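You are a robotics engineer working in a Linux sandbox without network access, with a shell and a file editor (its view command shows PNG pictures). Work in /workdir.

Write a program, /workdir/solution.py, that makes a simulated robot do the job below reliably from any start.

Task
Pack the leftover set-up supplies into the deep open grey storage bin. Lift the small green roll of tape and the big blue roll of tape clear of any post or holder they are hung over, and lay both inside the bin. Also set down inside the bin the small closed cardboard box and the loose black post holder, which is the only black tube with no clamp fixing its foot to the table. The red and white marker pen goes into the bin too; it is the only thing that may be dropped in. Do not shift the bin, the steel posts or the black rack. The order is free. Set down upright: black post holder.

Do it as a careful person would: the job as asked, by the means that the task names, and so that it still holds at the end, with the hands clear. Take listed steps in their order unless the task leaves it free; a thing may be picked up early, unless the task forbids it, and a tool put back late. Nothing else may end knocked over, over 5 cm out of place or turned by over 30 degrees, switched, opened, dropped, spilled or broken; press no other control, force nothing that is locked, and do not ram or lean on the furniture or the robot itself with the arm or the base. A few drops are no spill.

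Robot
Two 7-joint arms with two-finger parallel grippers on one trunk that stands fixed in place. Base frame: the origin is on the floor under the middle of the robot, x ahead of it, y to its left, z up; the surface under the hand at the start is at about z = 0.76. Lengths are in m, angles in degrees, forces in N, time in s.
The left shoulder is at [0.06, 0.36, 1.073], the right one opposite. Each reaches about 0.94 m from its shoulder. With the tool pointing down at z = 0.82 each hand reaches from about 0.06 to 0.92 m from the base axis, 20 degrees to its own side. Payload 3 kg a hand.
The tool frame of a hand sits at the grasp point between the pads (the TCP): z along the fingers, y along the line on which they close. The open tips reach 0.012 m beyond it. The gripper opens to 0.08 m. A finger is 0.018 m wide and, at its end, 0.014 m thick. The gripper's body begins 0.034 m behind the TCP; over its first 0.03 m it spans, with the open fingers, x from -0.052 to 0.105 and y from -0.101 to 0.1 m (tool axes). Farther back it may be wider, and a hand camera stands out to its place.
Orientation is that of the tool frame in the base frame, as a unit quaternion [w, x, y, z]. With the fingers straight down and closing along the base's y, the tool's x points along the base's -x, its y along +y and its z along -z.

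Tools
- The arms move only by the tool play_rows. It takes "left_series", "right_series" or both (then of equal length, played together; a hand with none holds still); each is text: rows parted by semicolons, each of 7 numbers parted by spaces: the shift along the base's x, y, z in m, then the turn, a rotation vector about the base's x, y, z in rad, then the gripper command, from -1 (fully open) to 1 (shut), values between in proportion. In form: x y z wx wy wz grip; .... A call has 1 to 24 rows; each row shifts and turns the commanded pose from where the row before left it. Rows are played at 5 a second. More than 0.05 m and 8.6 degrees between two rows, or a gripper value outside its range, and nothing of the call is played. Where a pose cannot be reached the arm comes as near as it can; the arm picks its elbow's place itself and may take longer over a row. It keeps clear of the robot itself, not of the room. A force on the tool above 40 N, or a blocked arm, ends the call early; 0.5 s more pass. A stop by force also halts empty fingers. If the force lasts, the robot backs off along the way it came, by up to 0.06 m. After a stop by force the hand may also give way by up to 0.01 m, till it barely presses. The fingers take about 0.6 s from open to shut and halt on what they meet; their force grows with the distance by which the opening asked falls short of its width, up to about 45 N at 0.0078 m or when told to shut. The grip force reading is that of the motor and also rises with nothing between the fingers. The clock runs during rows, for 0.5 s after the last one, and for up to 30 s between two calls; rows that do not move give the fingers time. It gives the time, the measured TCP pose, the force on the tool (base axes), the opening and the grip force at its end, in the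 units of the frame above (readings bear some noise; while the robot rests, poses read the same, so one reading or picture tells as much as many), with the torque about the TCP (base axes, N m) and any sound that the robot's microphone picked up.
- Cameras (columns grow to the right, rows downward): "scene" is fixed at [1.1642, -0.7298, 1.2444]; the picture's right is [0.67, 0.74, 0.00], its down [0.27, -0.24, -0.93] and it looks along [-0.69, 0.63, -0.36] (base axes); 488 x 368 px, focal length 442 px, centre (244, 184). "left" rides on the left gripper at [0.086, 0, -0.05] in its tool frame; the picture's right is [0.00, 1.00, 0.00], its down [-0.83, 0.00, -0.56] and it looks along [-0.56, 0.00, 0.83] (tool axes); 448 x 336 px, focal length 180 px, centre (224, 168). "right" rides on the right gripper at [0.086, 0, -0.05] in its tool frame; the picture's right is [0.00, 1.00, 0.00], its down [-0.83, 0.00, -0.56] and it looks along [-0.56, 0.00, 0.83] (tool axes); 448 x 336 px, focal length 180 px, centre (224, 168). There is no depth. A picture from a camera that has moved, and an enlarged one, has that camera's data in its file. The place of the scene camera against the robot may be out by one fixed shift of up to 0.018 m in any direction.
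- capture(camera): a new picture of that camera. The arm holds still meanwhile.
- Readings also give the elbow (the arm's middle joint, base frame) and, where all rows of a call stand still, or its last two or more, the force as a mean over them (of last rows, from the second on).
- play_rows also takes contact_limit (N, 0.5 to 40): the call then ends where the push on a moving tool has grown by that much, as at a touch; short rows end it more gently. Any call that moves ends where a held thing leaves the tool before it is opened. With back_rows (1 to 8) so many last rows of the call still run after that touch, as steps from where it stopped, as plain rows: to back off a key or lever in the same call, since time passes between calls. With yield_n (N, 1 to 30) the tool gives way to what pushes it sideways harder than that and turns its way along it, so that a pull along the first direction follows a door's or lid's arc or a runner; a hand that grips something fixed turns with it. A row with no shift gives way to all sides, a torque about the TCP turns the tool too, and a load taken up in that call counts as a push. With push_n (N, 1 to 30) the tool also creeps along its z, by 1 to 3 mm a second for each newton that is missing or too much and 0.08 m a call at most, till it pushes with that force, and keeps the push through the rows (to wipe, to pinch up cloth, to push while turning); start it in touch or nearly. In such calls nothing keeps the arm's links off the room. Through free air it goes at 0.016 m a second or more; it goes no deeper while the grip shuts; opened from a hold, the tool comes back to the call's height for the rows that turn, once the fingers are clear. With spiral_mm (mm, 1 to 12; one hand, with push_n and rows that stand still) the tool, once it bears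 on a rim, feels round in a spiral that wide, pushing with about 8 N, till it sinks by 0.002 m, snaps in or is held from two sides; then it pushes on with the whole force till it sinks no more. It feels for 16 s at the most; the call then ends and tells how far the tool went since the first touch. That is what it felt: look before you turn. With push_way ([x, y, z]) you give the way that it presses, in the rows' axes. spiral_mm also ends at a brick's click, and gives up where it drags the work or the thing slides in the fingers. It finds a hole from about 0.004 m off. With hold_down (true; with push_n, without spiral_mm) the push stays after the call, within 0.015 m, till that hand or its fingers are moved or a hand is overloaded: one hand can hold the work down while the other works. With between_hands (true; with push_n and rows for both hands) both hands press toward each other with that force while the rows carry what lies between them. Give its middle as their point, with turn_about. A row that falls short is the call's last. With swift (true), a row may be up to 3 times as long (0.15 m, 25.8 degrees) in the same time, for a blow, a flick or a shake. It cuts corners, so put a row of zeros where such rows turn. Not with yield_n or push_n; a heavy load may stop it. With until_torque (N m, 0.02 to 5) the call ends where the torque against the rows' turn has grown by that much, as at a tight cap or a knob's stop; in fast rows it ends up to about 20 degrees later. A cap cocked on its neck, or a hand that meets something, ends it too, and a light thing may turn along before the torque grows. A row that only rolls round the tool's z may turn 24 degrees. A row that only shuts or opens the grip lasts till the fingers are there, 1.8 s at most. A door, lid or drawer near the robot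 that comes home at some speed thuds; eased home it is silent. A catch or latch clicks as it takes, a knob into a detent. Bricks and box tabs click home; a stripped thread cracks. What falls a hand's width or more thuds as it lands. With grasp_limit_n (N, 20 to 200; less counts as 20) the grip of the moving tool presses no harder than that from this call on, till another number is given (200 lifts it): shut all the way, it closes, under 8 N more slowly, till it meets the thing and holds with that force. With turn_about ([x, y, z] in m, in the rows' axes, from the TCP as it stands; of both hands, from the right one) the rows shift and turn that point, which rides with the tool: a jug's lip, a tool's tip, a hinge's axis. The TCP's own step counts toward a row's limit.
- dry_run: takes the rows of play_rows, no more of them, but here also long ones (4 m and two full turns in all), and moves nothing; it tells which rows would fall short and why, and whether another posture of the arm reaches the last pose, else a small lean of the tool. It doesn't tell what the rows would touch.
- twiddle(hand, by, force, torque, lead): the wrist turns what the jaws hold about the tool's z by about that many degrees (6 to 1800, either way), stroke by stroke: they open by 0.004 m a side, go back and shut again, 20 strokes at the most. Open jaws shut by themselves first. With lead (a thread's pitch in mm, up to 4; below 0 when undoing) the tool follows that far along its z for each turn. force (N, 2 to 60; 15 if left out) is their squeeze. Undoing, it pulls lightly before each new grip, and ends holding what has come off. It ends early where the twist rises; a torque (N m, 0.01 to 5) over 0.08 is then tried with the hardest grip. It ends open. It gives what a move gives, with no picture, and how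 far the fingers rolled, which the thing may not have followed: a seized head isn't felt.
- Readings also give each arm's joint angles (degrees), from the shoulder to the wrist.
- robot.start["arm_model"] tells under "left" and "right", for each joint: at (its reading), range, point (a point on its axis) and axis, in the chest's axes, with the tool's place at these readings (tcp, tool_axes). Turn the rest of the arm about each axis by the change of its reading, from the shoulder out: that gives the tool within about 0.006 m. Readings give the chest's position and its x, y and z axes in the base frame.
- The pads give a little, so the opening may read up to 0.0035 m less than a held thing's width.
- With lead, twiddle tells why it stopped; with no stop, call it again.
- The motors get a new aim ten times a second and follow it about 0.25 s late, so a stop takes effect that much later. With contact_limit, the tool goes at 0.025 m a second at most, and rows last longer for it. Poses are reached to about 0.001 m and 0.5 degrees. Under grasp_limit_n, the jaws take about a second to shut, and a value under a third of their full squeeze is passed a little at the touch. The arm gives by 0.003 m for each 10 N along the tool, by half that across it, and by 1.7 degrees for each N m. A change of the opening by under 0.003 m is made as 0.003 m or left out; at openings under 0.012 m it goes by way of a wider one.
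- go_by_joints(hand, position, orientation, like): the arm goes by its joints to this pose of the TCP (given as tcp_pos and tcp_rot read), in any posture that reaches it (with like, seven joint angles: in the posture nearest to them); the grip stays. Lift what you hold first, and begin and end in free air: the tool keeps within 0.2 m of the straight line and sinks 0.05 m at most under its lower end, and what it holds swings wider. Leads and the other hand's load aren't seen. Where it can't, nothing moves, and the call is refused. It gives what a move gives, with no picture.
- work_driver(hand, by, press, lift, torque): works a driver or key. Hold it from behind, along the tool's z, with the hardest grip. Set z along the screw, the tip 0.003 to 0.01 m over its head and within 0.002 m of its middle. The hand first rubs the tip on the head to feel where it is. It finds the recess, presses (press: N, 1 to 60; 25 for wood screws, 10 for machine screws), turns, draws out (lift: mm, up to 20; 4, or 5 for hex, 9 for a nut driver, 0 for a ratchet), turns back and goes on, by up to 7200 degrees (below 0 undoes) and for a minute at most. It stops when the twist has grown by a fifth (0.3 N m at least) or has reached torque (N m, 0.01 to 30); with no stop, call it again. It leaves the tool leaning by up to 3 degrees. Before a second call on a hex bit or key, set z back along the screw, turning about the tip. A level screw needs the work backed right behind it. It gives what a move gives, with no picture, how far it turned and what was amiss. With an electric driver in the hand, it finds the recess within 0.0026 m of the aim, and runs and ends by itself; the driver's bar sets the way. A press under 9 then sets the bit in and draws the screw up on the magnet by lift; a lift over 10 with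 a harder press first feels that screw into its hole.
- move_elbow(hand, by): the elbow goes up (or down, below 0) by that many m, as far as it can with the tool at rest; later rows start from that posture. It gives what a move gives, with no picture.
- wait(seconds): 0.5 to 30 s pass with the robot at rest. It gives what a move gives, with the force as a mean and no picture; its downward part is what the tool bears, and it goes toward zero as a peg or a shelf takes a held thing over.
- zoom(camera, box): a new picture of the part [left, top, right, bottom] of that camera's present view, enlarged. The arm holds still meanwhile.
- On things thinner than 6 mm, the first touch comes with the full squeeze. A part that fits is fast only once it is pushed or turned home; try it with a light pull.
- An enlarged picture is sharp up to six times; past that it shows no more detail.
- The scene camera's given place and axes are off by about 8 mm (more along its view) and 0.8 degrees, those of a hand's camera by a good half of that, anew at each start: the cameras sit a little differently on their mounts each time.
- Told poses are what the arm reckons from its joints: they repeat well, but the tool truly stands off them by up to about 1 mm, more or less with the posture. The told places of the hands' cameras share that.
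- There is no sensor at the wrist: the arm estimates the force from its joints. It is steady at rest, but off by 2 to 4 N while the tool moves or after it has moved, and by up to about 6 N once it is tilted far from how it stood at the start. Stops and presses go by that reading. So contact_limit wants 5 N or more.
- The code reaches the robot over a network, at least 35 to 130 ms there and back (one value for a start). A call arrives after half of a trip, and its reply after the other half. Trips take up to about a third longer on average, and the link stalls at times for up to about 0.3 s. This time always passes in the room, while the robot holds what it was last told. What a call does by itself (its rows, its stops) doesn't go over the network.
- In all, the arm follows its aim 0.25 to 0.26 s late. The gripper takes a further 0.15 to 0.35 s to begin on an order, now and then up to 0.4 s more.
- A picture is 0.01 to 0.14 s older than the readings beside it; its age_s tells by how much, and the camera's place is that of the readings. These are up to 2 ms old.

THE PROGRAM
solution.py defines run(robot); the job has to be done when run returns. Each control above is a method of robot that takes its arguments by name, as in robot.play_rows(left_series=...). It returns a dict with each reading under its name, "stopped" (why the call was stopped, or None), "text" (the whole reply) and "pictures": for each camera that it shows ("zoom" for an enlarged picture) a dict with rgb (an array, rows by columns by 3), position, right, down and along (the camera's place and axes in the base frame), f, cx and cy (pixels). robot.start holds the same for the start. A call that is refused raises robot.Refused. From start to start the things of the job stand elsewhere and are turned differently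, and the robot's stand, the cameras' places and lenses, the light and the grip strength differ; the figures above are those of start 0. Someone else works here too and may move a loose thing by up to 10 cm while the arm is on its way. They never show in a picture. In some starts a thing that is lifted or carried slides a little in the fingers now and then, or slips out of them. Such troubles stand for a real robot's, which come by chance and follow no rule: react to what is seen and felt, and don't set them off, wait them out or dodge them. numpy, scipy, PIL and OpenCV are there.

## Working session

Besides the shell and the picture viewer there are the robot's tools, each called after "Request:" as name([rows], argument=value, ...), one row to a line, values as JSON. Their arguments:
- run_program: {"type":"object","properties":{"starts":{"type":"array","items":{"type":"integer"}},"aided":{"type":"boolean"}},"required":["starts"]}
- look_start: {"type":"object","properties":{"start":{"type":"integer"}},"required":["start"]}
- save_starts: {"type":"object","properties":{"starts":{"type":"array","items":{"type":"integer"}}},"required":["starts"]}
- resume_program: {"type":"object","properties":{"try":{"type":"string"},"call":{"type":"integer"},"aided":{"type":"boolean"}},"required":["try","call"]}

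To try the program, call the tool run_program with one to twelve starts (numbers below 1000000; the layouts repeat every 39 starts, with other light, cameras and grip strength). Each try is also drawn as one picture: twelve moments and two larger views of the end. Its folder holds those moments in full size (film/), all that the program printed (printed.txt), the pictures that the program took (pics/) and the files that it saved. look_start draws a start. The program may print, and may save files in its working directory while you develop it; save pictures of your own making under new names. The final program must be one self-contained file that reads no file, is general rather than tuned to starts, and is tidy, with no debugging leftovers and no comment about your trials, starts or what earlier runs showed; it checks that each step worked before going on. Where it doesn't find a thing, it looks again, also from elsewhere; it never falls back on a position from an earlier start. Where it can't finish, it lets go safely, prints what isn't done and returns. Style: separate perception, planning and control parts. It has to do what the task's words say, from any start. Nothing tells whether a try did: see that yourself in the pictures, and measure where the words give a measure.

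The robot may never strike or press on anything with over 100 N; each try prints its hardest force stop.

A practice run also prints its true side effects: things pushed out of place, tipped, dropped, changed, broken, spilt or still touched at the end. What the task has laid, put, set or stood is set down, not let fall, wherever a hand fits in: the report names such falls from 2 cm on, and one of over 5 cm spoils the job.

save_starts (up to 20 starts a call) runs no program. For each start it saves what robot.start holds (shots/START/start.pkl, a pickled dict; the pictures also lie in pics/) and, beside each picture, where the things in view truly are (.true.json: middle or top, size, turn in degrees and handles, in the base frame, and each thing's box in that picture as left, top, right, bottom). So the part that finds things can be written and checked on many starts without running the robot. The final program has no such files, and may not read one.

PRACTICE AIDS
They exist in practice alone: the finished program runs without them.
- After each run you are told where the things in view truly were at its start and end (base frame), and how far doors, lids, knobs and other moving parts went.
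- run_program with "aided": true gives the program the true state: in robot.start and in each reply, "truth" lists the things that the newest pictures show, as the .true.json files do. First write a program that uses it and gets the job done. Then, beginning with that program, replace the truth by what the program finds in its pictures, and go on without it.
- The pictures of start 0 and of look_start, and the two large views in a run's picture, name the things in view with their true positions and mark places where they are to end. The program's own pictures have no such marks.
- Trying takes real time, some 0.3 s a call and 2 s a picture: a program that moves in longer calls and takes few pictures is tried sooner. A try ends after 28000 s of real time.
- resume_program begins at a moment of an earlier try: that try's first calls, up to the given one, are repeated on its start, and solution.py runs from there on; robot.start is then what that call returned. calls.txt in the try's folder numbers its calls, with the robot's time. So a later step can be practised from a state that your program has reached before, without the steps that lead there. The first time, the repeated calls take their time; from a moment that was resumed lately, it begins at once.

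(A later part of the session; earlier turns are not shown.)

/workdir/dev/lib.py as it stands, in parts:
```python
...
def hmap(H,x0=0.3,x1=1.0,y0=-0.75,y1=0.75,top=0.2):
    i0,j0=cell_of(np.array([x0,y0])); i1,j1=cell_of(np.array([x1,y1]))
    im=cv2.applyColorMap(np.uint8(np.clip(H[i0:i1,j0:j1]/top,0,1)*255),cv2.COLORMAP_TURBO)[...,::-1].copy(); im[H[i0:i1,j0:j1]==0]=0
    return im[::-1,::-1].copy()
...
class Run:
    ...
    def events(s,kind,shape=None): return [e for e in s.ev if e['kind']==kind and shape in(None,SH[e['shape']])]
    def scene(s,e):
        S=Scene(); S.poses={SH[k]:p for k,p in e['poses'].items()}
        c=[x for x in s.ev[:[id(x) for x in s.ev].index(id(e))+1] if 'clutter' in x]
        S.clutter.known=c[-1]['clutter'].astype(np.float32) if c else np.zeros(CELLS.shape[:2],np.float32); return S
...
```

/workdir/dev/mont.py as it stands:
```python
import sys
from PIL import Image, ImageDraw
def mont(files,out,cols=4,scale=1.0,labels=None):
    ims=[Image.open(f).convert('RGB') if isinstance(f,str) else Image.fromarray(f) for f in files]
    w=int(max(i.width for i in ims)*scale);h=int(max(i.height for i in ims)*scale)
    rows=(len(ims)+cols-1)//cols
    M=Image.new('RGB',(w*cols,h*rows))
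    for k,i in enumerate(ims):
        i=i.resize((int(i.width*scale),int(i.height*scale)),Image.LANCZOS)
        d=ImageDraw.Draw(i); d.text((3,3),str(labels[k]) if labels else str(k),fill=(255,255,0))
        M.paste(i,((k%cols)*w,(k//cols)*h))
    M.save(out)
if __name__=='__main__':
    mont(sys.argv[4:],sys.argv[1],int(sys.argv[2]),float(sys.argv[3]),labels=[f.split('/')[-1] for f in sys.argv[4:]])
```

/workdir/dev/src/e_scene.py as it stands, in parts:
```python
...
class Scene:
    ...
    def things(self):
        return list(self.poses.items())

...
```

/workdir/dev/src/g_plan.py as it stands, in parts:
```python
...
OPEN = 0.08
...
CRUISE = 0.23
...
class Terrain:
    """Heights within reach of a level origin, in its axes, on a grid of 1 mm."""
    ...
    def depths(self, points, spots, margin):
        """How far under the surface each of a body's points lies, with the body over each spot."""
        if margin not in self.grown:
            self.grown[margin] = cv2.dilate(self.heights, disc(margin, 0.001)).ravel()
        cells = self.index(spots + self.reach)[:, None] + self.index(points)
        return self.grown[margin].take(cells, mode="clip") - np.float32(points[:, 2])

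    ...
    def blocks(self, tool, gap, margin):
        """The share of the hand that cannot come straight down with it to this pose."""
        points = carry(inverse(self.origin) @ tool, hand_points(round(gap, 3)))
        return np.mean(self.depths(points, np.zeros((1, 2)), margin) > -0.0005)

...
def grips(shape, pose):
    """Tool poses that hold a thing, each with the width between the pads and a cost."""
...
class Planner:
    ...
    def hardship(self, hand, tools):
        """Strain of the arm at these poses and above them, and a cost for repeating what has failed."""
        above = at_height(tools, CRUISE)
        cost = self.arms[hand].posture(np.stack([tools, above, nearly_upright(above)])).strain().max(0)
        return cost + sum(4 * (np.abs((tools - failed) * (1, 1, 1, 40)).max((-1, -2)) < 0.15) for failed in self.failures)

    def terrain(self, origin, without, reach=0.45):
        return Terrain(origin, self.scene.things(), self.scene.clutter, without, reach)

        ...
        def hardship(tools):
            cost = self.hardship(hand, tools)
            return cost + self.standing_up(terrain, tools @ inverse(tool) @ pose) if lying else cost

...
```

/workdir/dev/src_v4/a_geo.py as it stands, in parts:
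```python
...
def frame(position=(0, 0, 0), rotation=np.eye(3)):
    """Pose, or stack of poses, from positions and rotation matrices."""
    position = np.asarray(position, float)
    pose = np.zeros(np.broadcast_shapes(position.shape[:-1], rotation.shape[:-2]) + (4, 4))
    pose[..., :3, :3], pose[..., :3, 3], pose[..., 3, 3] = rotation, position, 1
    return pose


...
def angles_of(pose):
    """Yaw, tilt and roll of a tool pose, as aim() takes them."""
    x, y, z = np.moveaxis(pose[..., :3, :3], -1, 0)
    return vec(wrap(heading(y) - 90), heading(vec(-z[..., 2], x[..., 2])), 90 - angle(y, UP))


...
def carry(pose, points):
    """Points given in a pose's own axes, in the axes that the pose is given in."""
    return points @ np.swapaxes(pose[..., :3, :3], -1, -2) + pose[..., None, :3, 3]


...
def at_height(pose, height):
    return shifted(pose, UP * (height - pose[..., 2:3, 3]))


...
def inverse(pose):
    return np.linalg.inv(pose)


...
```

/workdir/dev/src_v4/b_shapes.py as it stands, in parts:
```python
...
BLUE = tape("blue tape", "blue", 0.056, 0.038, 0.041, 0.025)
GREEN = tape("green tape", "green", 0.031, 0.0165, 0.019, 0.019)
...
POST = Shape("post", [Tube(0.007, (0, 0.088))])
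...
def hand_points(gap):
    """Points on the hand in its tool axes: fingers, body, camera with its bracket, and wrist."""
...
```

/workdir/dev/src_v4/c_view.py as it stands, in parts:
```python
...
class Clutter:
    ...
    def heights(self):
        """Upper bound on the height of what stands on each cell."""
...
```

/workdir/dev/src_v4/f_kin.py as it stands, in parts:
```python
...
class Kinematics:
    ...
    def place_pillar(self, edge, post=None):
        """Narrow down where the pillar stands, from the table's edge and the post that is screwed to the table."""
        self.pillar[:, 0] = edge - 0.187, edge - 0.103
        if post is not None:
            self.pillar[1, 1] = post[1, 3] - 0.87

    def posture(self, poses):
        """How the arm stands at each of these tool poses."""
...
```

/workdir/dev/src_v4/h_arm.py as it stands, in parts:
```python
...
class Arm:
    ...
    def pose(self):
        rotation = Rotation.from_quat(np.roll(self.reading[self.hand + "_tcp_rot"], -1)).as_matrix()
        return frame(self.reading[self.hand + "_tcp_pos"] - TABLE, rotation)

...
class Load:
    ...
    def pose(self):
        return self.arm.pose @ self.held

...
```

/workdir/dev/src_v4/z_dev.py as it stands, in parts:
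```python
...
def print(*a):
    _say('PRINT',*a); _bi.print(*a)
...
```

```bash
cd /workdir/dev && cat src/c_view.py src/b_shapes.py
```

```text
# ======================================================================================
# Perception: pictures, the table and what stands on it
# ======================================================================================

CELL = 0.002
CORNER = np.array([0.2, -0.85])
CELLS = np.stack(np.meshgrid(np.arange(440), np.arange(850), indexing="ij"), -1) * CELL + CORNER
HOLE_PITCH = 0.025


def cell_of(points):
    """Index into a map of the table for each point."""
    index = np.rint((points[..., :2] - CORNER) / CELL).astype(int)
    return index[..., 0].clip(0, CELLS.shape[0] - 1), index[..., 1].clip(0, CELLS.shape[1] - 1)


def disc(radius, cell=CELL):
    reach = np.arange(-round(radius / cell), round(radius / cell) + 1)
    return np.uint8(np.hypot(reach[:, None], reach) < reach[-1] + 0.3)


def blur(image, sigma):
    return cv2.GaussianBlur(image, (0, 0), sigma)


def sample(image, pixels):
    """Bilinear lookup at (column, row) positions of any shape; zero outside the image."""
    flat = pixels.reshape(-1, 2).astype(np.float32)
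    padded = np.resize(flat, (len(flat) // 1024 + 1, 1024, 2))
    values = cv2.remap(image, padded, None, cv2.INTER_LINEAR)
    return values.reshape(-1, *image.shape[2:])[:len(flat)].reshape(pixels.shape[:-1] + image.shape[2:])


class View:
    """A hand camera's picture, with the pose and opening of the hand that took it."""

    def __init__(self, picture, tool, gap):
        axes = np.stack([picture[key] for key in ("right", "down", "along")], 1)
        self.told = self.camera = frame(picture["position"] - TABLE, Rotation.from_matrix(axes).as_matrix())
        self.focal, self.centre = picture["f"], np.array([picture["cx"], picture["cy"]]) - 0.5
        self.rgb, self.tool, self.gap = np.asarray(picture["rgb"], np.float32), tool, gap
        self.log, self.fields = np.log(self.rgb + 12), {}

    def mount(self, error):
        """Correct the camera's pose by a shift and a turn in its own axes."""
        self.camera = self.told @ frame(error[:3], Rotation.from_rotvec(error[3:6]).as_matrix())
        return self

    @property
    def eye(self):
        return self.camera[:3, 3]

    def project(self, points):
        local = (points - self.eye) @ self.camera[:3, :3]
        return local[..., :2] * (self.focal / np.maximum(local[..., 2:], 1e-3)) + self.centre

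    def cast(self, pixels, height=0.0):
        """Where the rays through these pixels meet a level plane."""
        rays = vec(*((pixels - self.centre) / self.focal).T, 1) @ self.camera[:3, :3].T
        return self.eye + rays * ((height - self.eye[2]) / rays[..., 2:])

    @cached_property
    def unmasked(self):
        """One wherever the picture is not covered by the hand itself."""
        mask = np.ones(self.rgb.shape[:2], np.float32)
        near = self.gap / 2
        parts = [grid([-.022, .022], [-.2, .2], [-.033, -.06])]
        for sign in (-1, 1):
            pad = grid([-.0115, .0115], sign * np.array([near - .001, near + .016]), [.0135, -.012])
            link = np.hstack([grid([-.012, .012], sign * np.array([near + .006, near + .018]), [-.002]),
                              grid([-.013, .013], sign * np.array([near + .014, near + .036]), [-.034])])
            parts += [pad, link]
        for corners in parts:
            outline = self.project(carry(self.tool, vec(*corners))).clip(-9999, 9999)
            cv2.fillConvexPoly(mask, cv2.convexHull(outline.astype(np.int32)), 0)
        return mask

    @cached_property
    def colours(self):
        return colour_maps(self)

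    def edge_field(self, sigma):
        if sigma not in self.fields:
            self.fields[sigma] = edge_field(self.log, sigma, 0.025 / sigma)
        return self.fields[sigma]

    @cached_property
    def smooth(self):
        return blur(self.log, max(0.3, 0.4 * self.focal * CELL / self.eye[2]))

    def from_above(self):
        """The picture laid onto the table plane, and where it is valid."""
        pixels = self.project(vec(*np.moveaxis(CELLS, -1, 0), 0))
        valid = (sample(self.unmasked, pixels) > 0.99) & (norm(CELLS - self.eye[:2]) < 1.5 * self.eye[2])
        return sample(self.smooth, pixels), valid

    @cached_property
    def holes(self):
        """Pixels of the table's screw holes: dark dots with an even surround."""
        image, valid = self.from_above()
        grey = image.mean(2)
        dots, smooth = blur(grey, 2.5) - blur(grey, 0.9), blur(grey, 0.8)
        peaks = (dots == cv2.dilate(dots, disc(0.008))) & (dots > 0.035)
        i, j = np.nonzero(peaks & ndimage.binary_erosion(valid, iterations=7))
        around = np.radians(np.arange(0, 360, 22.5))
        ring = sample(smooth, vec(j[:, None] + 5 * np.cos(around), i[:, None] + 5 * np.sin(around)))
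        keep = (ring.std(1) < 0.09) & (ring.min(1) > smooth[i, j] + 0.05)
        i, j = i[keep], j[keep]
        offsets = [(low - high) / (2 * (low + high - 2 * dots[i, j]) - 1e-9)
                   for low, high in ((dots[i - 1, j], dots[i + 1, j]), (dots[i, j - 1], dots[i, j + 1]))]
        return self.project(vec(*(CELLS[i, j] + CELL * vec(*offsets)).T, 0))

    @cached_property
    def table_holes(self):
        """Places of the holes that lie on the lattice and have neighbours on it."""
        holes = self.cast(self.holes)
        holes = holes[norm(wrap(holes[:, :2] - lattice_phase(holes), HOLE_PITCH)) < 0.004]
        return holes[(np.abs(norm(holes[:, None] - holes) - 0.03) < 0.009).sum(1) >= 2]

    @cached_property
    def bare(self):
        """Map of where the picture shows bare table: like the surround of a hole close by."""
        image, valid = self.from_above()
        if len(self.table_holes) < 5:
            return np.zeros(valid.shape, bool)
        others = np.ones(valid.shape, bool)
        others[cell_of(self.table_holes)] = False
        distance, nearest = ndimage.distance_transform_edt(others, sampling=CELL, return_indices=True)
        colour = cv2.medianBlur(image, 5)
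        surround = cv2.medianBlur((image * 40).astype(np.uint8), 9)[tuple(nearest)] / 40
        alike = np.abs(colour - surround).max(2) < 0.2
        return valid & (distance < 0.021) & (alike | (distance < 0.007))

    def shadow(self, things):
        """Map of the table that these things, given as shapes and poses, cover in the picture."""
        covered = np.zeros(CELLS.shape[:2], np.uint8)
        for shape, pose in things:
            corners = carry(pose, shape.corners)
            drop = np.maximum(self.eye[2] - corners[:, 2:], 0.01)
            spots = (self.eye + (corners - self.eye) * self.eye[2] / drop)[:, :2]
            cv2.fillConvexPoly(covered, cv2.convexHull(np.int32((spots - CORNER)[:, ::-1] / CELL + 0.5)), 1)
        return covered


def lattice_waves(points):
    return np.exp(2j * np.pi * points[..., :2] / HOLE_PITCH)


def lattice_phase(points):
    return np.angle(lattice_waves(points).sum(-2)) * HOLE_PITCH / (2 * np.pi)


def calibrate(views):
    """A camera's mounting error: the one that lays the holes of all views onto one lattice."""
    views = [view for view in views if len(view.holes) > 20]
    spread = np.repeat([0.006, 0.01], 3)

    def holes(error):
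        return [view.mount(error).cast(view.holes) for view in views]

    def misfit(error, shared):
        spots = [np.vstack(holes(error))] if shared else holes(error)
        apart = [wrap(spot[:, :2] - lattice_phase(spot), HOLE_PITCH).ravel() / 0.001 for spot in spots]
        return np.r_[np.concatenate(apart), 2 * error / spread]

    def agreement(error):
        return np.abs(lattice_waves(np.vstack(holes(error))).mean(0)).mean() - 0.005 * np.sum((error / spread) ** 2)

    def refine(error, shared):
        return least_squares(misfit, error, args=(shared,), loss="soft_l1", x_scale=spread, max_nfev=30).x

    if not views:
        return np.zeros(6)
    error = refine(np.zeros(6), False)
    steps = np.arange(-0.015, 0.016, 0.003)
    error = refine(max(error + vec(*grid(steps, steps, 0, 0, 0, 0)), key=agreement), True)
    for view in views:
        view.mount(error)
    return error


def table_edge(views):
    """How far ahead the table begins: at its first row of holes."""
    ahead = np.sort(np.concatenate([view.table_holes[:, 0] for view in views]))
    return ahead[5] if len(ahead) > 50 else CORNER[0]


class Clutter:
    """Everything else on the table. Space is free along each sight line to bare table, and
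    where nothing but a known thing was ever seen through it."""

    FREE, SEEN, STRANGE = 1, 2, 4
    LEVELS = np.arange(0, 0.2, 0.005)

    def __init__(self):
        self.marks = np.zeros((len(self.LEVELS), *CELLS.shape[:2]), np.uint8)
        self.edge, self.known = CORNER[0], None

    def add(self, view, things):
        valid, shadow = view.from_above()[1], view.shadow(things)
        strange = valid & ~view.bare & (cv2.dilate(shadow, disc(0.008)) == 0)
        marks = np.uint8(self.FREE * (view.bare & (shadow == 0)) + self.SEEN * valid + self.STRANGE * strange)
        for layer, level in zip(self.marks, self.LEVELS[self.LEVELS < view.eye[2] - 0.02]):
            scale = view.eye[2] / (view.eye[2] - level)
            row, column = (view.eye[:2] - CORNER) / CELL * (1 - scale)
            layer |= cv2.warpAffine(marks, np.array([[scale, 0, column], [0, scale, row]]),
                                    marks.shape[::-1], flags=cv2.INTER_NEAREST | cv2.WARP_INVERSE_MAP)
        self.known = None

    def heights(self):
        """Upper bound on the height of what stands on each cell."""
        if self.known is None:
            self.known = np.zeros(CELLS.shape[:2], np.float32)
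            standing = np.uint8(CELLS[..., 0] > self.edge + 0.02)
            on_table = standing.copy()
            for layer, level in zip(self.marks, self.LEVELS):
                solid = np.uint8((layer == 0) | (layer == self.SEEN + self.STRANGE)) & on_table
                standing = cv2.morphologyEx(solid & cv2.dilate(standing, disc(0.002)), cv2.MORPH_OPEN, disc(0.002))
                self.known[standing > 0] = level + self.LEVELS[1]
        return self.known
# ======================================================================================
# Models of the things
# ======================================================================================

def polyline(*corners, step=0.005):
    """Points along straight edges, each as position and direction."""
    corners = np.array(corners, float)
    pieces = []
    for first, last in zip(corners, corners[1:]):
        count = int(norm(last - first) / step) + 1
        points = first + (np.arange(count)[:, None] + 0.5) / count * (last - first)
        pieces.append(np.stack([points, np.broadcast_to(unit(last - first), points.shape)], 1))
    return np.vstack(pieces)


def circle(radius, height, step=0.004):
    around = np.linspace(0, 2 * np.pi, int(2 * np.pi * radius / step) + 6, endpoint=False)
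    cosine, sine = np.cos(around), np.sin(around)
    return np.stack([vec(radius * cosine, radius * sine, height), vec(-sine, cosine, 0)], 1)


def move_edges(pose, edges):
    return np.stack([carry(pose, edges[:, 0]), edges[:, 1] @ pose[:3, :3].T], 1)


class Block:
    def __init__(self, x, y, z):
        self.low, self.high = np.array([x, y, z], float).T

    def contains(self, points, grow=0.0):
        return ((points >= self.low - grow) & (points <= self.high + grow)).all(-1)

    def corners(self):
        return vec(*grid(*zip(self.low, self.high)))

    def edges(self, eye):
        corners = self.corners()
        return np.vstack([polyline(corners[i], corners[i | bit]) for i in range(8) for bit in (1, 2, 4) if not i & bit])


class Tube:
    """A rod or tube along the z axis of its pose; rings are further circles on its ends."""

    def __init__(self, radius, ends, bore=0.0, rings=(), pose=np.eye(4)):
        self.radius, self.ends, self.bore, self.pose = radius, ends, bore, pose
        self.radii = [r for r in (radius, bore, *rings) if r]

    def contains(self, points, grow=0.0):
        local = (points - self.pose[:3, 3]) @ self.pose[:3, :3]
        radial, along = norm(local[..., :2]), local[..., 2]
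        solid = (radial <= self.radius + grow) & (along >= self.ends[0] - grow) & (along <= self.ends[1] + grow)
        return solid & (radial >= self.bore - grow) if self.bore else solid

    def corners(self):
        return carry(self.pose, np.vstack([circle(self.radius, end)[:, 0] for end in self.ends]))

    def edges(self, eye):
        eye = (eye - self.pose[:3, 3]) @ self.pose[:3, :3]
        edges = [circle(radius, end) for radius in self.radii for end in self.ends]
        if norm(eye[:2]) > self.radius:
            grazing = np.arctan2(eye[1], eye[0]) + np.array([-1, 1]) * np.arccos(self.radius / norm(eye[:2]))
            edges += [polyline(*vec(self.radius * np.cos(a), self.radius * np.sin(a), self.ends), step=0.004)
                      for a in grazing]
        return move_edges(self.pose, np.vstack(edges))


@dataclass(eq=False)
class Shape:
    """A rigid thing. paint: points of it that show a colour; rests: its poses on a level top,
    each with the yaw after which it looks the same; lines: its edges, if not those of its parts;
    bevel: how far inside its sides its edges show."""
    name: str
    parts: list
    paint: list = field(default_factory=list)
    rests: list = field(default_factory=list)
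    lines: np.ndarray = None
    bevel: float = 0.0

    def contains(self, points, grow=0.0):
        return np.any([part.contains(points, grow) for part in self.parts], 0)

    @cached_property
    def corners(self):
        return np.vstack([part.corners() for part in self.parts])

    @cached_property
    def skin(self):
        """Points about 2 mm apart all over the surface."""
        points = []
        for part in self.parts:
            low, high = part.corners().min(0), part.corners().max(0)
            box = vec(*grid(*[np.linspace(a, b, int((b - a) / 0.002) + 2) for a, b in zip(low, high)]))
            points += [box[part.contains(box, 3e-4) & ~part.contains(box, -0.0015)], part.corners()]
        return np.vstack(points)

    @cached_property
    def probes(self):
        """Fewer points, dense only along the edges."""
        return np.vstack([self.skin[::11], self.corners, *[part.edges(UP)[:, 0] for part in self.parts]])

    def level(self, pose, lying=False):
        """The smallest turn that brings the thing from this pose to the attitude in which it is packed,
        or else onto its side."""
        axes = pose[:3, :3].T
        if lying or self is MARKER:
            top = unit(UP - axes[2] * axes[2, 2])
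        else:
            top = axes[np.argmax(np.abs(axes[:, 2]))] if self is BOX else axes[2]
            top = top if self is HOLDER or top[2] > 0 else -top
        return Rotation.from_rotvec(unit(np.cross(top, UP)) * np.arccos(min(top[2], 1))).as_matrix()

    def hides(self, points, eye):
        """Which of these points it covers from an eye, both given in its own axes."""
        steps = np.r_[np.arange(0.001, 0.04, 0.001), np.arange(0.04, 0.2, 0.002)]
        return self.contains(points[:, None] + unit(eye - points)[:, None] * steps[:, None], -2e-4).any(1)

    def edges(self, pose, eye):
        """The edges that show from an eye, in the thing's own axes."""
        eye = (eye - pose[:3, 3]) @ pose[:3, :3]
        edges = np.vstack([part.edges(eye) for part in self.parts]) if self.lines is None else self.lines
        edges = edges[np.abs(dot(edges[:, 1], unit(eye - edges[:, 0]))) < 0.95]
        edges = edges[~self.hides(edges[:, 0], eye)]
        edges[:, 0, :2] *= 1 - self.bevel / self.corners[:, :2].max(0)
        return edges


def rest(height, period, about_x=0, about_y=0, spin=0):
    return frame((0, 0, height), turned(0, about_x, about_y) @ turned(spin)), period


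def tape(name, colour, radius, bore, core, width):
    face = circle((radius + core) / 2, 0, step=0.012)[:, 0]
    return Shape(name, [Tube(radius, (-width / 2, width / 2), bore, [core])],
                 [(colour, face + UP * width / 2)], [rest(width / 2, 0)])


def bin_shape():
    """The origin is under the middle; x runs across it, and y from the low front wall to the back."""
    half, long, high, sill = 0.075, 0.1175, 0.125, 0.069
    parts = [Block((-0.069, 0.069), (-0.11, 0.11), (0, BIN_FLOOR)),
             Block((-half, half), (0.112, long), (0, high)), Block((-half, half), (-long, -0.112), (0, sill))]
    lines = [polyline((-half, -long, high), (-half, long, high), (half, long, high), (half, -long, high)),
             polyline((-0.072, -0.112, high), (-0.072, 0.11, high)), polyline((0.072, -0.112, high), (0.072, 0.11, high)),
             polyline((-0.062, -long, sill), (0.062, -long, sill))]
    for x, y, z in ((0.069, 0.11, BIN_FLOOR), (0.072, 0.1135, 0)):
        lines.append(polyline((-x, -y, z), (-x, y, z), (x, y, z), (x, -y, z), (-x, -y, z), step=0.01))
    for side in (-1, 1):
        parts += [Block(sorted((side * 0.0712, side * half)), (-long, long), (0.04, high)),
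                  Block(sorted((side * 0.0695, side * 0.0725)), (-0.113, 0.113), (0, 0.04)),
                  Block(sorted((side * 0.063, side * half)), (-long, -0.112), (sill, high))]
        lines += [polyline((side * 0.072, end * 0.1135, 0), (side * half, end * long, high), step=0.01) for end in (-1, 1)]
    floor = vec(*grid([-0.055, 0, 0.055], np.linspace(-0.095, 0.095, 5), BIN_FLOOR))
    return Shape("bin", parts, [("solid", floor)], [rest(0, 360)], np.vstack(lines))


BIN_FLOOR = 0.004
BIN = bin_shape()
BLUE = tape("blue tape", "blue", 0.056, 0.038, 0.041, 0.025)
GREEN = tape("green tape", "green", 0.031, 0.0165, 0.019, 0.019)
GREEN.rests.append(rest(0.024, 360, about_x=20))
BOX = Shape("box", [Block((-0.0425, 0.0425), (-0.03, 0.03), (-0.025, 0.025))],
            [("card", vec(*grid([-0.034, 0, 0.034], [-0.022, 0, 0.022], [0.025])))],
            [rest(0.025, 180), rest(0.03, 180, about_x=90), rest(0.0425, 180, about_y=90)], bevel=0.0012)
KNOB = Tube(0.007, (0.018, 0.026), pose=frame((0, 0, 0.024), turned(about_y=90)))
HOLDER = Shape("post holder", [Tube(0.012, (-0.029, 0.035), 0.0063), Tube(0.0152, (-0.035, -0.029)), KNOB],
               [("black", np.vstack([vec([0.021, 0.023], 0, 0.024),
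                                     *[circle(0.007, z, 0.02)[::2, 0] for z in (0, 0.017, 0.035)]]))],
               [rest(0.035, 360), rest(0.014, 360, 0, 93, 100), rest(0.014, 360, 0, 93, -100),
                rest(0.021, 360, 0, 79), rest(0.031, 360, 0, 57), rest(0.029, 360, 0, 118)])
MARKER = Shape("marker pen",
               [Tube(0.0083, (-0.0675, -0.06)), Tube(0.0083, (-0.06, 0.02)), Tube(0.0088, (0.02, 0.0675))],
               [("red", vec(0, 0, np.r_[-0.064, np.linspace(0.028, 0.062, 5)])),
                ("white", vec(0, 0, np.linspace(-0.052, 0.012, 6)))],
               [rest(0.0088, 360, about_y=90)])


POST = Shape("post", [Tube(0.007, (0, 0.088))])


def prism(first, second):
    """Points on the solid between two sets of 2 x 2 corners: dense on its edges, sparse on its faces."""
    corners = np.array([first, second], float).reshape(2, 2, 2, 3)
    last = np.array([int(norm(np.diff(corners, axis=axis)).max() / 0.004) + 1 for axis in range(3)])
    index = np.indices(last + 1).reshape(3, -1).T
    ends = (index == 0) | (index == last)
    keep = (ends.sum(1) >= 2) | (ends.any(1) & (ends | (index % 2 == 0) & (index.sum(1, keepdims=True) % 4 < 2)).all(1))
    return vec(*[ndimage.map_coordinates(corners[..., k], (index[keep] / last).T, order=1) for k in range(3)])


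def slab(x, y, z):
    return vec(*grid(x, y, z))


@cache
def hand_points(gap):
    """Points on the hand in its tool axes: fingers, body, camera with its bracket, and wrist."""
    near, waist = gap / 2, slab([-0.024, 0.024], [-0.102, 0.102], -0.044)
    knuckle = slab([-0.0105, 0.0105], [near, near + 0.026], -0.024)
    finger = np.vstack([prism(slab([-0.009, 0.009], [near, near + 0.014], 0.012), knuckle), knuckle - 0.01 * UP])
    camera_x, camera_z = [0.097, 0.1105, 0.078, 0.091], [-0.0495, -0.0685, -0.063, -0.082]
    return np.vstack([
        finger, finger * (1, -1, 1),
        prism(slab([-0.021, 0.021], [-0.096, 0.096], -0.034), waist),
        prism(waist, slab([-0.033, 0.033], [-0.102, 0.102], -0.11)),
        prism(slab([-0.052, -0.03], [-0.017, 0.017], -0.046), slab([-0.052, -0.03], [-0.017, 0.017], -0.084)),
        prism(slab([-0.04, 0.04], [-0.09, 0], -0.1), slab([-0.04, 0.04], [-0.09, 0], -0.14))[::2],
        prism(vec(camera_x, -0.013, camera_z), vec(camera_x, 0.013, camera_z)),
        *[np.linspace((0.03, y, -0.0895), (0.083, y, -0.068), 30) for y in (-0.005, 0.005)],
        *[circle(0.045 if z > -0.18 else 0.06, z, 0.007)[:, 0] for z in np.arange(-0.1, -0.27, -0.015)]])
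```

View /workdir/runs/025_start170/film.png

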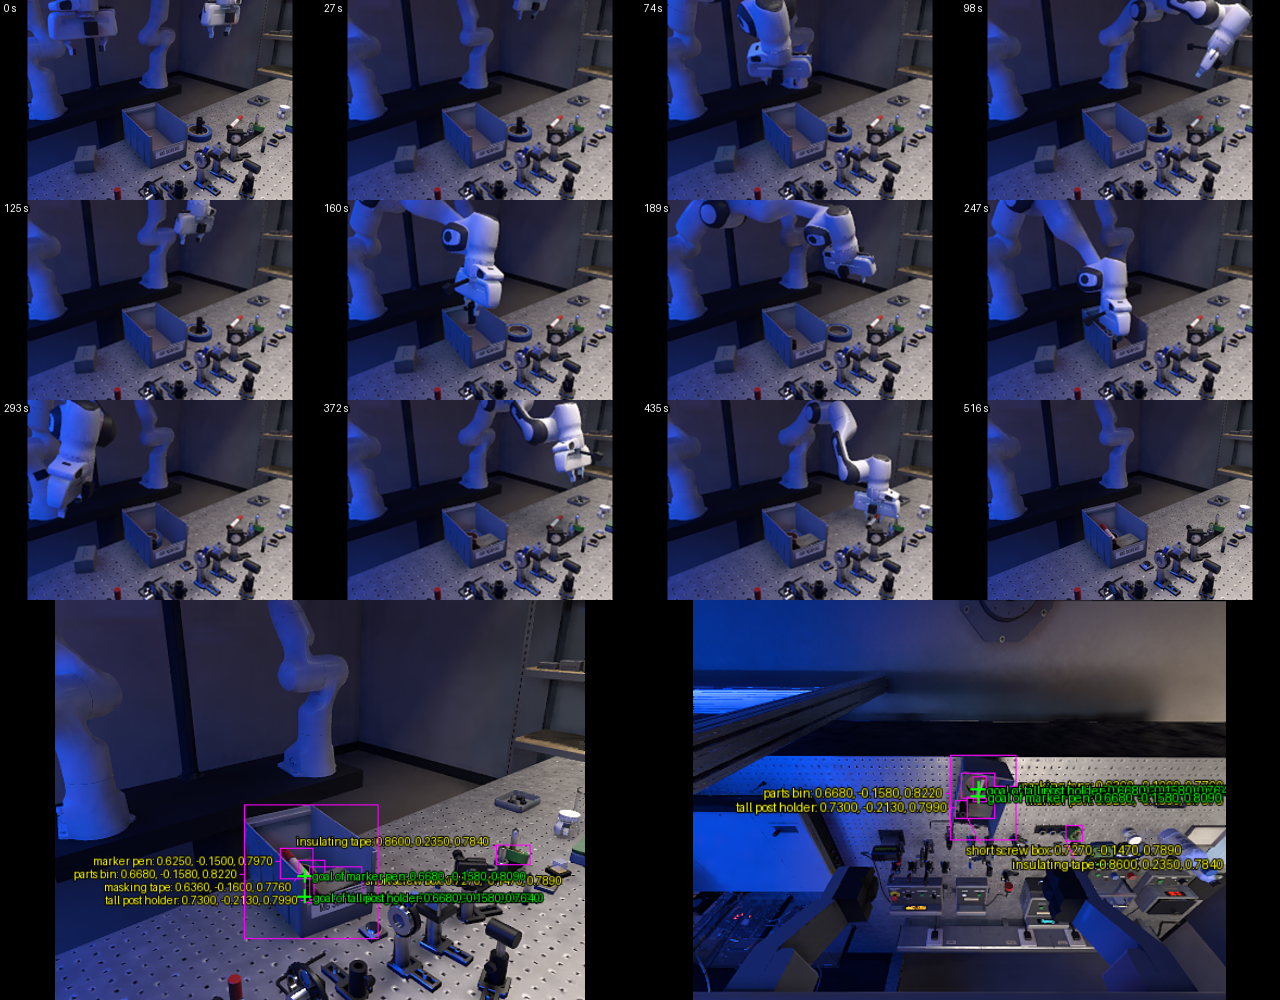

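View /workdir/runs/025_start159/film.png

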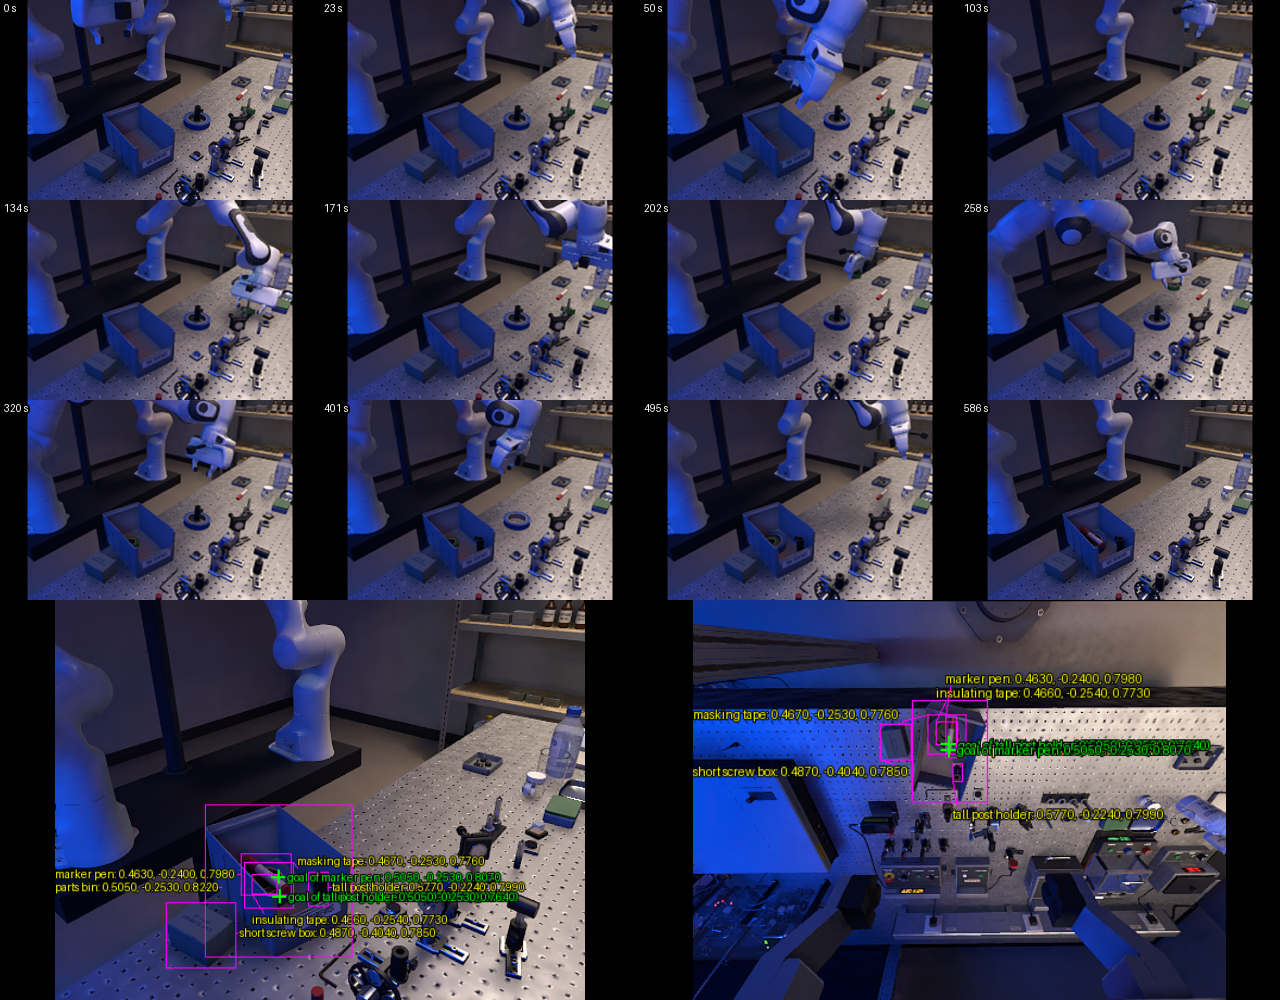

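```bash
cd /workdir/dev && cat > q8.py <<'E'
from lib import *
R=Run('025_start170'); e=R.events('pick',GREEN)[0]
S=R.scene(e); S.clutter.edge=S.poses[BLUE][0,3]-.16
print({s.name:p[:3,3].round(3) for s,p in S.poses.items()})
for K in R.K.values(): K.place_pillar(S.clutter.edge,S.poses.get(POST))
P=Planner(S,R.K); pose=S.poses[GREEN]
tools,w,c=grips(GREEN,pose)
others=P.terrain(frame(pose[:3,3]*(1,1,0)),GREEN); known=Terrain(others.origin,S.things())
for t in tools:
    a=angles_of(t); po=R.K['left'].posture(np.stack([t,at_height(t,CRUISE)]))
    if po.spare.min()>-0.02: print(a.round(),'spare',po.spare.round(3),'roll',po.roll.round(),'twist',po.twist.round(),'bend',po.bend.round(),'h %.1f'%P.hardship('left',t[None])[0],'blk %.2f'%others.blocks(t,OPEN,0.004),'known %.2f'%known.blocks(t,OPEN,0.002))
cv2.imwrite('v/h.png',hmap(S.clutter.heights())[...,::-1])
E
python q8.py
```

```text
{'bin': array([ 0.668, -0.157,  0.   ]), 'green tape': array([0.859, 0.236, 0.021]), 'post': array([0.859, 0.23 , 0.   ]), 'post holder': array([0.71 , 0.051, 0.035]), 'blue tape': array([0.72 , 0.034, 0.012]), 'box': array([ 0.612, -0.394,  0.025]), 'marker pen': array([0.762, 0.241, 0.009])}
[89. 36. -0.] spare [-0.003  0.001] roll [122. 130.] twist [38. 36.] bend [73. 85.] h inf blk 0.01 known 0.00
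[89. 28. -0.] spare [-0.001 -0.001] roll [126. 133.] twist [30. 28.] bend [71. 85.] h inf blk 0.01 known 0.00
[89. 44. -0.] spare [-0.007  0.001] roll [118. 127.] twist [46. 44.] bend [75. 85.] h inf blk 0.05 known 0.00
[89. 20. -0.] spare [-0.    -0.003] roll [131. 136.] twist [21. 20.] bend [70. 85.] h inf blk 0.01 known 0.01
[103.  35.   5.] spare [0.009 0.014] roll [132. 140.] twist [41. 37.] bend [62. 73.] h inf blk 0.02 known 0.00
[103.  27.   5.] spare [0.005 0.006] roll [139. 146.] twist [31. 28.] bend [64. 78.] h inf blk 0.02 known 0.00
[103.  43.   5.] spare [0.011 0.021] roll [125. 135.] twist [50. 46.] bend [63. 71.] h inf blk 0.03 known 0.00
[103.  19.   5.] spare [-0.    -0.003] roll [146. 151.] twist [21. 20.] bend [70. 85.] h inf blk 0.02 known 0.01
[117.  34.  10.] spare [0.02  0.027] roll [144. 153.] twist [42. 37.] bend [55. 66.] h inf blk 0.03 known 0.00
[117.  26.  10.] spare [0.011 0.013] roll [152. 160.] twist [32. 28.] bend [59. 73.] h inf blk 0.03 known 0.01
[117.  42.  10.] spare [0.027 0.039] roll [135. 146.] twist [54. 47.] bend [53. 61.] h inf blk 0.02 known 0.00
[117.  18.  10.] spare [-0.    -0.003] roll [161. 166.] twist [21. 20.] bend [70. 85.] h inf blk 0.03 known 0.01
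[132.  31.  14.] spare [0.03  0.038] roll [157. 168.] twist [43. 36.] bend [48. 59.] h inf blk 0.02 known 0.00
[132.  23.  14.] spare [0.016 0.019] roll [167. 175.] twist [31. 27.] bend [55. 69.] h inf blk 0.03 known 0.01
[132.  39.  14.] spare [0.04  0.054] roll [146. 159.] twist [56. 46.] bend [43. 52.] h inf blk 0.01 known 0.00
[132.  15.  14.] spare [-0.    -0.003] roll [ 176. -179.] twist [21. 20.] bend [70. 85.] h inf blk 0.03 known 0.01
[147.  26.  17.] spare [0.037 0.046] roll [ 173. -176.] twist [41. 33.] bend [42. 54.] h inf blk 0.02 known 0.01
[147.  18.  17.] spare [0.021 0.023] roll [-178. -170.] twist [30. 26.] bend [52. 66.] h inf blk 0.02 known 0.01
[147.  34.  17.] spare [0.049 0.065] roll [161. 175.] twist [55. 43.] bend [35. 45.] h inf blk 0.02 known 0.00
[147.  10.  17.] spare [-0.    -0.003] roll [-169. -164.] twist [21. 20.] bend [70. 85.] h inf blk 0.02 known 0.00
[163.  21.  19.] spare [0.042 0.051] roll [-169. -159.] twist [37. 29.] bend [38. 51.] h inf blk 0.03 known 0.01
[163.  13.  19.] spare [0.023 0.025] roll [-162. -154.] twist [28. 24.] bend [50. 65.] h inf blk 0.03 known 0.01
[163.  29.  19.] spare [0.055 0.072] roll [ 179. -166.] twist [50. 37.] bend [28. 39.] h inf blk 0.03 known 0.01
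[163.   5.  19.] spare [-0.    -0.003] roll [-154. -149.] twist [21. 20.] bend [70. 85.] h inf blk 0.02 known 0.00
[179.  16.  20.] spare [0.045 0.052] roll [-150. -141.] twist [31. 24.] bend [35. 49.] h 3.0 blk 0.04 known 0.01
[179.   8.  20.] spare [0.024 0.026] roll [-145. -138.] twist [26. 22.] bend [49. 64.] h 1.5 blk 0.03 known 0.00
[179.  24.  20.] spare [0.059 0.075] roll [-157. -144.] twist [40. 27.] bend [24. 36.] h inf blk 0.04 known 0.01
[179.   0.  20.] spare [-0.    -0.003] roll [-139. -134.] twist [21. 20.] bend [70. 85.] h inf blk 0.03 known 0.00
[-165.   11.   19.] spare [0.044 0.05 ] roll [-129. -122.] twist [24. 18.] bend [35. 50.] h 1.2 blk 0.03 known 0.00
[-165.    3.   19.] spare [0.024 0.024] roll [-128. -122.] twist [23. 19.] bend [49. 65.] h 0.6 blk 0.03 known 0.00
[-165.   19.   19.] spare [0.061 0.073] roll [-130. -121.] twist [25. 16.] bend [22. 37.] h 3.6 blk 0.03 known 0.01
[-165.   -5.   19.] spare [-0.    -0.003] roll [-124. -119.] twist [21. 20.] bend [70. 85.] h inf blk 0.02 known 0.00
[-149.    6.   17.] spare [0.041 0.043] roll [-108. -103.] twist [17. 13.] bend [37. 53.] h 0.0 blk 0.02 known 0.00
[-149.   -2.   17.] spare [0.021 0.021] roll [-111. -105.] twist [20. 17.] bend [51. 66.] h 0.7 blk 0.01 known 0.00
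[-149.   14.   17.] spare [0.057 0.064] roll [-102.  -99.] twist [10.  7.] bend [25. 41.] h 1.2 blk 0.02 known 0.00
[-149.  -10.   17.] spare [-0.    -0.003] roll [-109. -104.] twist [21. 20.] bend [70. 85.] h inf blk 0.01 known 0.00
[-134.    1.   14.] spare [0.033 0.034] roll [-89. -85.] twist [11.  8.] bend [42. 58.] h 0.2 blk 0.01 known 0.00
[-134.   -7.   14.] spare [0.017 0.016] roll [-94. -89.] twist [17. 15.] bend [53. 69.] h 0.9 blk 0.01 known 0.00
[-134.    9.   14.] spare [0.047 0.05 ] roll [-80. -80.] twist [1. 0.] bend [33. 49.] h 0.0 blk 0.01 known 0.00
[-134.  -15.   14.] spare [-0.    -0.003] roll [-94. -89.] twist [21. 20.] bend [70. 85.] h inf blk 0.01 known 0.01
[-119.   -2.   10.] spare [0.023 0.021] roll [-71. -69.] twist [7. 6.] bend [49. 66.] h 0.7 blk 0.00 known 0.00
[-119.  -10.   10.] spare [0.012 0.009] roll [-77. -73.] twist [15. 13.] bend [57. 74.] h inf blk 0.01 known 0.01
[-119.    6.   10.] spare [0.032 0.031] roll [-62. -64.] twist [4. 3.] bend [43. 60.] h 0.3 blk 0.00 known 0.00
[-119.  -18.   10.] spare [-0.    -0.003] roll [-79. -74.] twist [21. 20.] bend [70. 85.] h inf blk 0.01 known 0.01
[-105.   -3.    5.] spare [0.011 0.006] roll [-55. -54.] twist [5. 4.] bend [58. 76.] h inf blk 0.00 known 0.00
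[-105.  -11.    5.] spare [0.006 0.002] roll [-61. -57.] twist [14. 12.] bend [62. 80.] h inf blk 0.01 known 0.01
[-105.    5.    5.] spare [0.014 0.01 ] roll [-48. -49.] twist [5. 4.] bend [55. 73.] h inf blk 0.01 known 0.00
[-105.  -19.    5.] spare [-0.    -0.003] roll [-64. -59.] twist [21. 20.] bend [70. 85.] h inf blk 0.01 known 0.01
[-91.  -4.   0.] spare [-0.003 -0.009] roll [-40. -39.] twist [4. 4.] bend [71. 86.] h inf blk 0.01 known 0.00
[-91. -12.   0.] spare [-0.001 -0.006] roll [-44. -41.] twist [13. 12.] bend [70. 86.] h inf blk 0.01 known 0.01
[-91.   4.   0.] spare [-0.007 -0.013] roll [-35. -36.] twist [4. 4.] bend [72. 87.] h inf blk 0.01 known 0.00
[-91. -20.   0.] spare [-0.    -0.003] roll [-49. -44.] twist [21. 20.] bend [70. 85.] h inf blk 0.01 known 0.01
[-77. -11.  -5.] spare [-0.008 -0.013] roll [-30. -27.] twist [13. 13.] bend [72. 88.] h inf blk 0.02 known 0.01
[-77. -19.  -5.] spare [-0.    -0.003] roll [-34. -29.] twist [21. 20.] bend [70. 85.] h inf blk 0.02 known 0.01
[-63. -18. -10.] spare [-0.    -0.003] roll [-19. -14.] twist [21. 20.] bend [70. 85.] h inf blk 0.03 known 0.01
[-48. -15. -14.] spare [-0.    -0.003] roll [-4.  1.] twist [21. 20.] bend [70. 85.] h inf blk 0.03 known 0.01
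[-33. -10. -17.] spare [-0.    -0.003] roll [11. 16.] twist [21. 20.] bend [70. 85.] h inf blk 0.02 known 0.00
[-17.  -5. -19.] spare [-0.    -0.003] roll [26. 31.] twist [21. 20.] bend [70. 85.] h inf blk 0.02 known 0.00
[ -1.  -0. -20.] spare [-0.    -0.003] roll [41. 46.] twist [21. 20.] bend [70. 85.] h inf blk 0.03 known 0.00
[ 15.   5. -19.] spare [-0.    -0.003] roll [56. 61.] twist [21. 20.] bend [70. 85.] h inf blk 0.02 known 0.00
[ 31.  10. -17.] spare [-0.    -0.003] roll [71. 76.] twist [21. 20.] bend [70. 85.] h inf blk 0.02 known 0.00
[ 46.  15. -14.] spare [-0.    -0.003] roll [86. 91.] twist [21. 20.] bend [70. 85.] h inf blk 0.01 known 0.01
[ 61.  26. -10.] spare [-0.015 -0.016] roll [ 97. 104.] twist [28. 27.] bend [76. 90.] h inf blk 0.01 known 0.01
[ 61.  18. -10.] spare [-0.    -0.003] roll [101. 106.] twist [21. 20.] bend [70. 85.] h inf blk 0.01 known 0.01
[75. 35. -5.] spare [-0.017 -0.015] roll [108. 117.] twist [36. 35.] bend [77. 90.] h inf blk 0.02 known 0.00
[75. 27. -5.] spare [-0.008 -0.009] roll [112. 119.] twist [29. 28.] bend [74. 87.] h inf blk 0.01 known 0.00
[75. 19. -5.] spare [-0.    -0.003] roll [116. 121.] twist [21. 20.] bend [70. 85.] h inf blk 0.01 known 0.01
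```

```bash
cd /workdir/dev && cat > q8.py <<'E'
from lib import *
R=Run('025_start170'); e=R.events('pick',GREEN)[0]
S=R.scene(e); S.clutter.edge=S.poses[BLUE][0,3]-.16
for K in R.K.values(): K.place_pillar(S.clutter.edge,S.poses.get(POST))
P=Planner(S,R.K); pose=S.poses[GREEN]
print(pose.round(3))
tools,w,c=grips(GREEN,pose)
others=P.terrain(frame(pose[:3,3]*(1,1,0)),GREEN); known=Terrain(others.origin,S.things())
for t in tools:
    h=P.hardship('left',t[None])[0]
    if np.isfinite(h):
        hp=hand_points(OPEN); pts=carry(inverse(known.origin)@t,hp); d=known.depths(pts,np.zeros((1,2)),0.002)[0]; b=d>-0.0005
        print(angles_of(t).round(),'h %.1f'%h,b.sum(),hp[b][:2].round(3).tolist(),pts[b][:2].round(3).tolist(),d[b].max().round(3) if b.any() else '')
E
python q8.py
```

```text
[[-0.999 -0.054  0.006  0.859]
 [ 0.052 -0.938  0.344  0.236]
 [-0.013  0.344  0.939  0.021]
 [ 0.     0.     0.     1.   ]]
[179.  16.  20.] h 3.0 17 [[-0.009, -0.05, 0.012], [-0.009, -0.052, 0.012]] [[-0.005, 0.046, 0.0], [-0.005, 0.048, -0.0]] 0.02
[179.   8.  20.] h 1.5 13 [[-0.009, -0.052, 0.012], [-0.009, -0.054, 0.012]] [[-0.006, 0.048, 0.0], [-0.006, 0.05, -0.0]] 0.022
[-165.   11.   19.] h 1.2 10 [[-0.009, -0.054, 0.012], [-0.006, -0.054, 0.012]] [[-0.018, 0.047, -0.0], [-0.016, 0.048, 0.0]] 0.022
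[-165.    3.   19.] h 0.6 9 [[-0.008, 0.024, -0.034], [-0.002, 0.017, -0.034]] [[-0.006, -0.011, 0.07], [-0.002, -0.002, 0.068]] 0.021
[-165.   19.   19.] h 3.6 15 [[-0.009, -0.052, 0.012], [-0.009, -0.054, 0.012]] [[-0.016, 0.045, -0.0], [-0.016, 0.047, -0.001]] 0.02
[-149.    6.   17.] h 0.0 9 [[-0.008, 0.024, -0.034], [-0.002, 0.017, -0.034]] [[-0.003, -0.014, 0.069], [-0.001, -0.004, 0.068]] 0.022
[-149.   -2.   17.] h 0.7 9 [[-0.015, 0.017, -0.034], [-0.008, 0.009, -0.034]] [[-0.008, -0.008, 0.069], [-0.006, 0.001, 0.066]] 0.023
[-149.   14.   17.] h 1.2 10 [[-0.002, 0.017, -0.034], [0.005, 0.009, -0.034]] [[-0.005, -0.007, 0.067], [-0.003, 0.003, 0.066]] 0.024
[-134.    1.   14.] h 0.2 10 [[-0.015, 0.017, -0.034], [-0.008, 0.009, -0.034]] [[-0.005, -0.013, 0.067], [-0.006, -0.004, 0.066]] 0.024
[-134.   -7.   14.] h 0.9 11 [[-0.015, 0.017, -0.034], [-0.008, 0.009, -0.034]] [[-0.002, -0.01, 0.069], [-0.002, -0.0, 0.066]] 0.023
[-134.    9.   14.] h 0.0 10 [[-0.008, 0.009, -0.034], [-0.002, 0.017, -0.034]] [[-0.008, -0.007, 0.064], [0.001, -0.008, 0.067]] 0.025
[-119.   -2.   10.] h 0.7 7 [[-0.015, 0.017, -0.034], [-0.008, 0.009, -0.034]] [[0.003, -0.014, 0.067], [-0.0, -0.004, 0.066]] 0.024
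[-119.    6.   10.] h 0.3 10 [[-0.008, 0.009, -0.034], [-0.002, 0.002, -0.034]] [[-0.003, -0.009, 0.065], [-0.006, 0.001, 0.064]] 0.026
```

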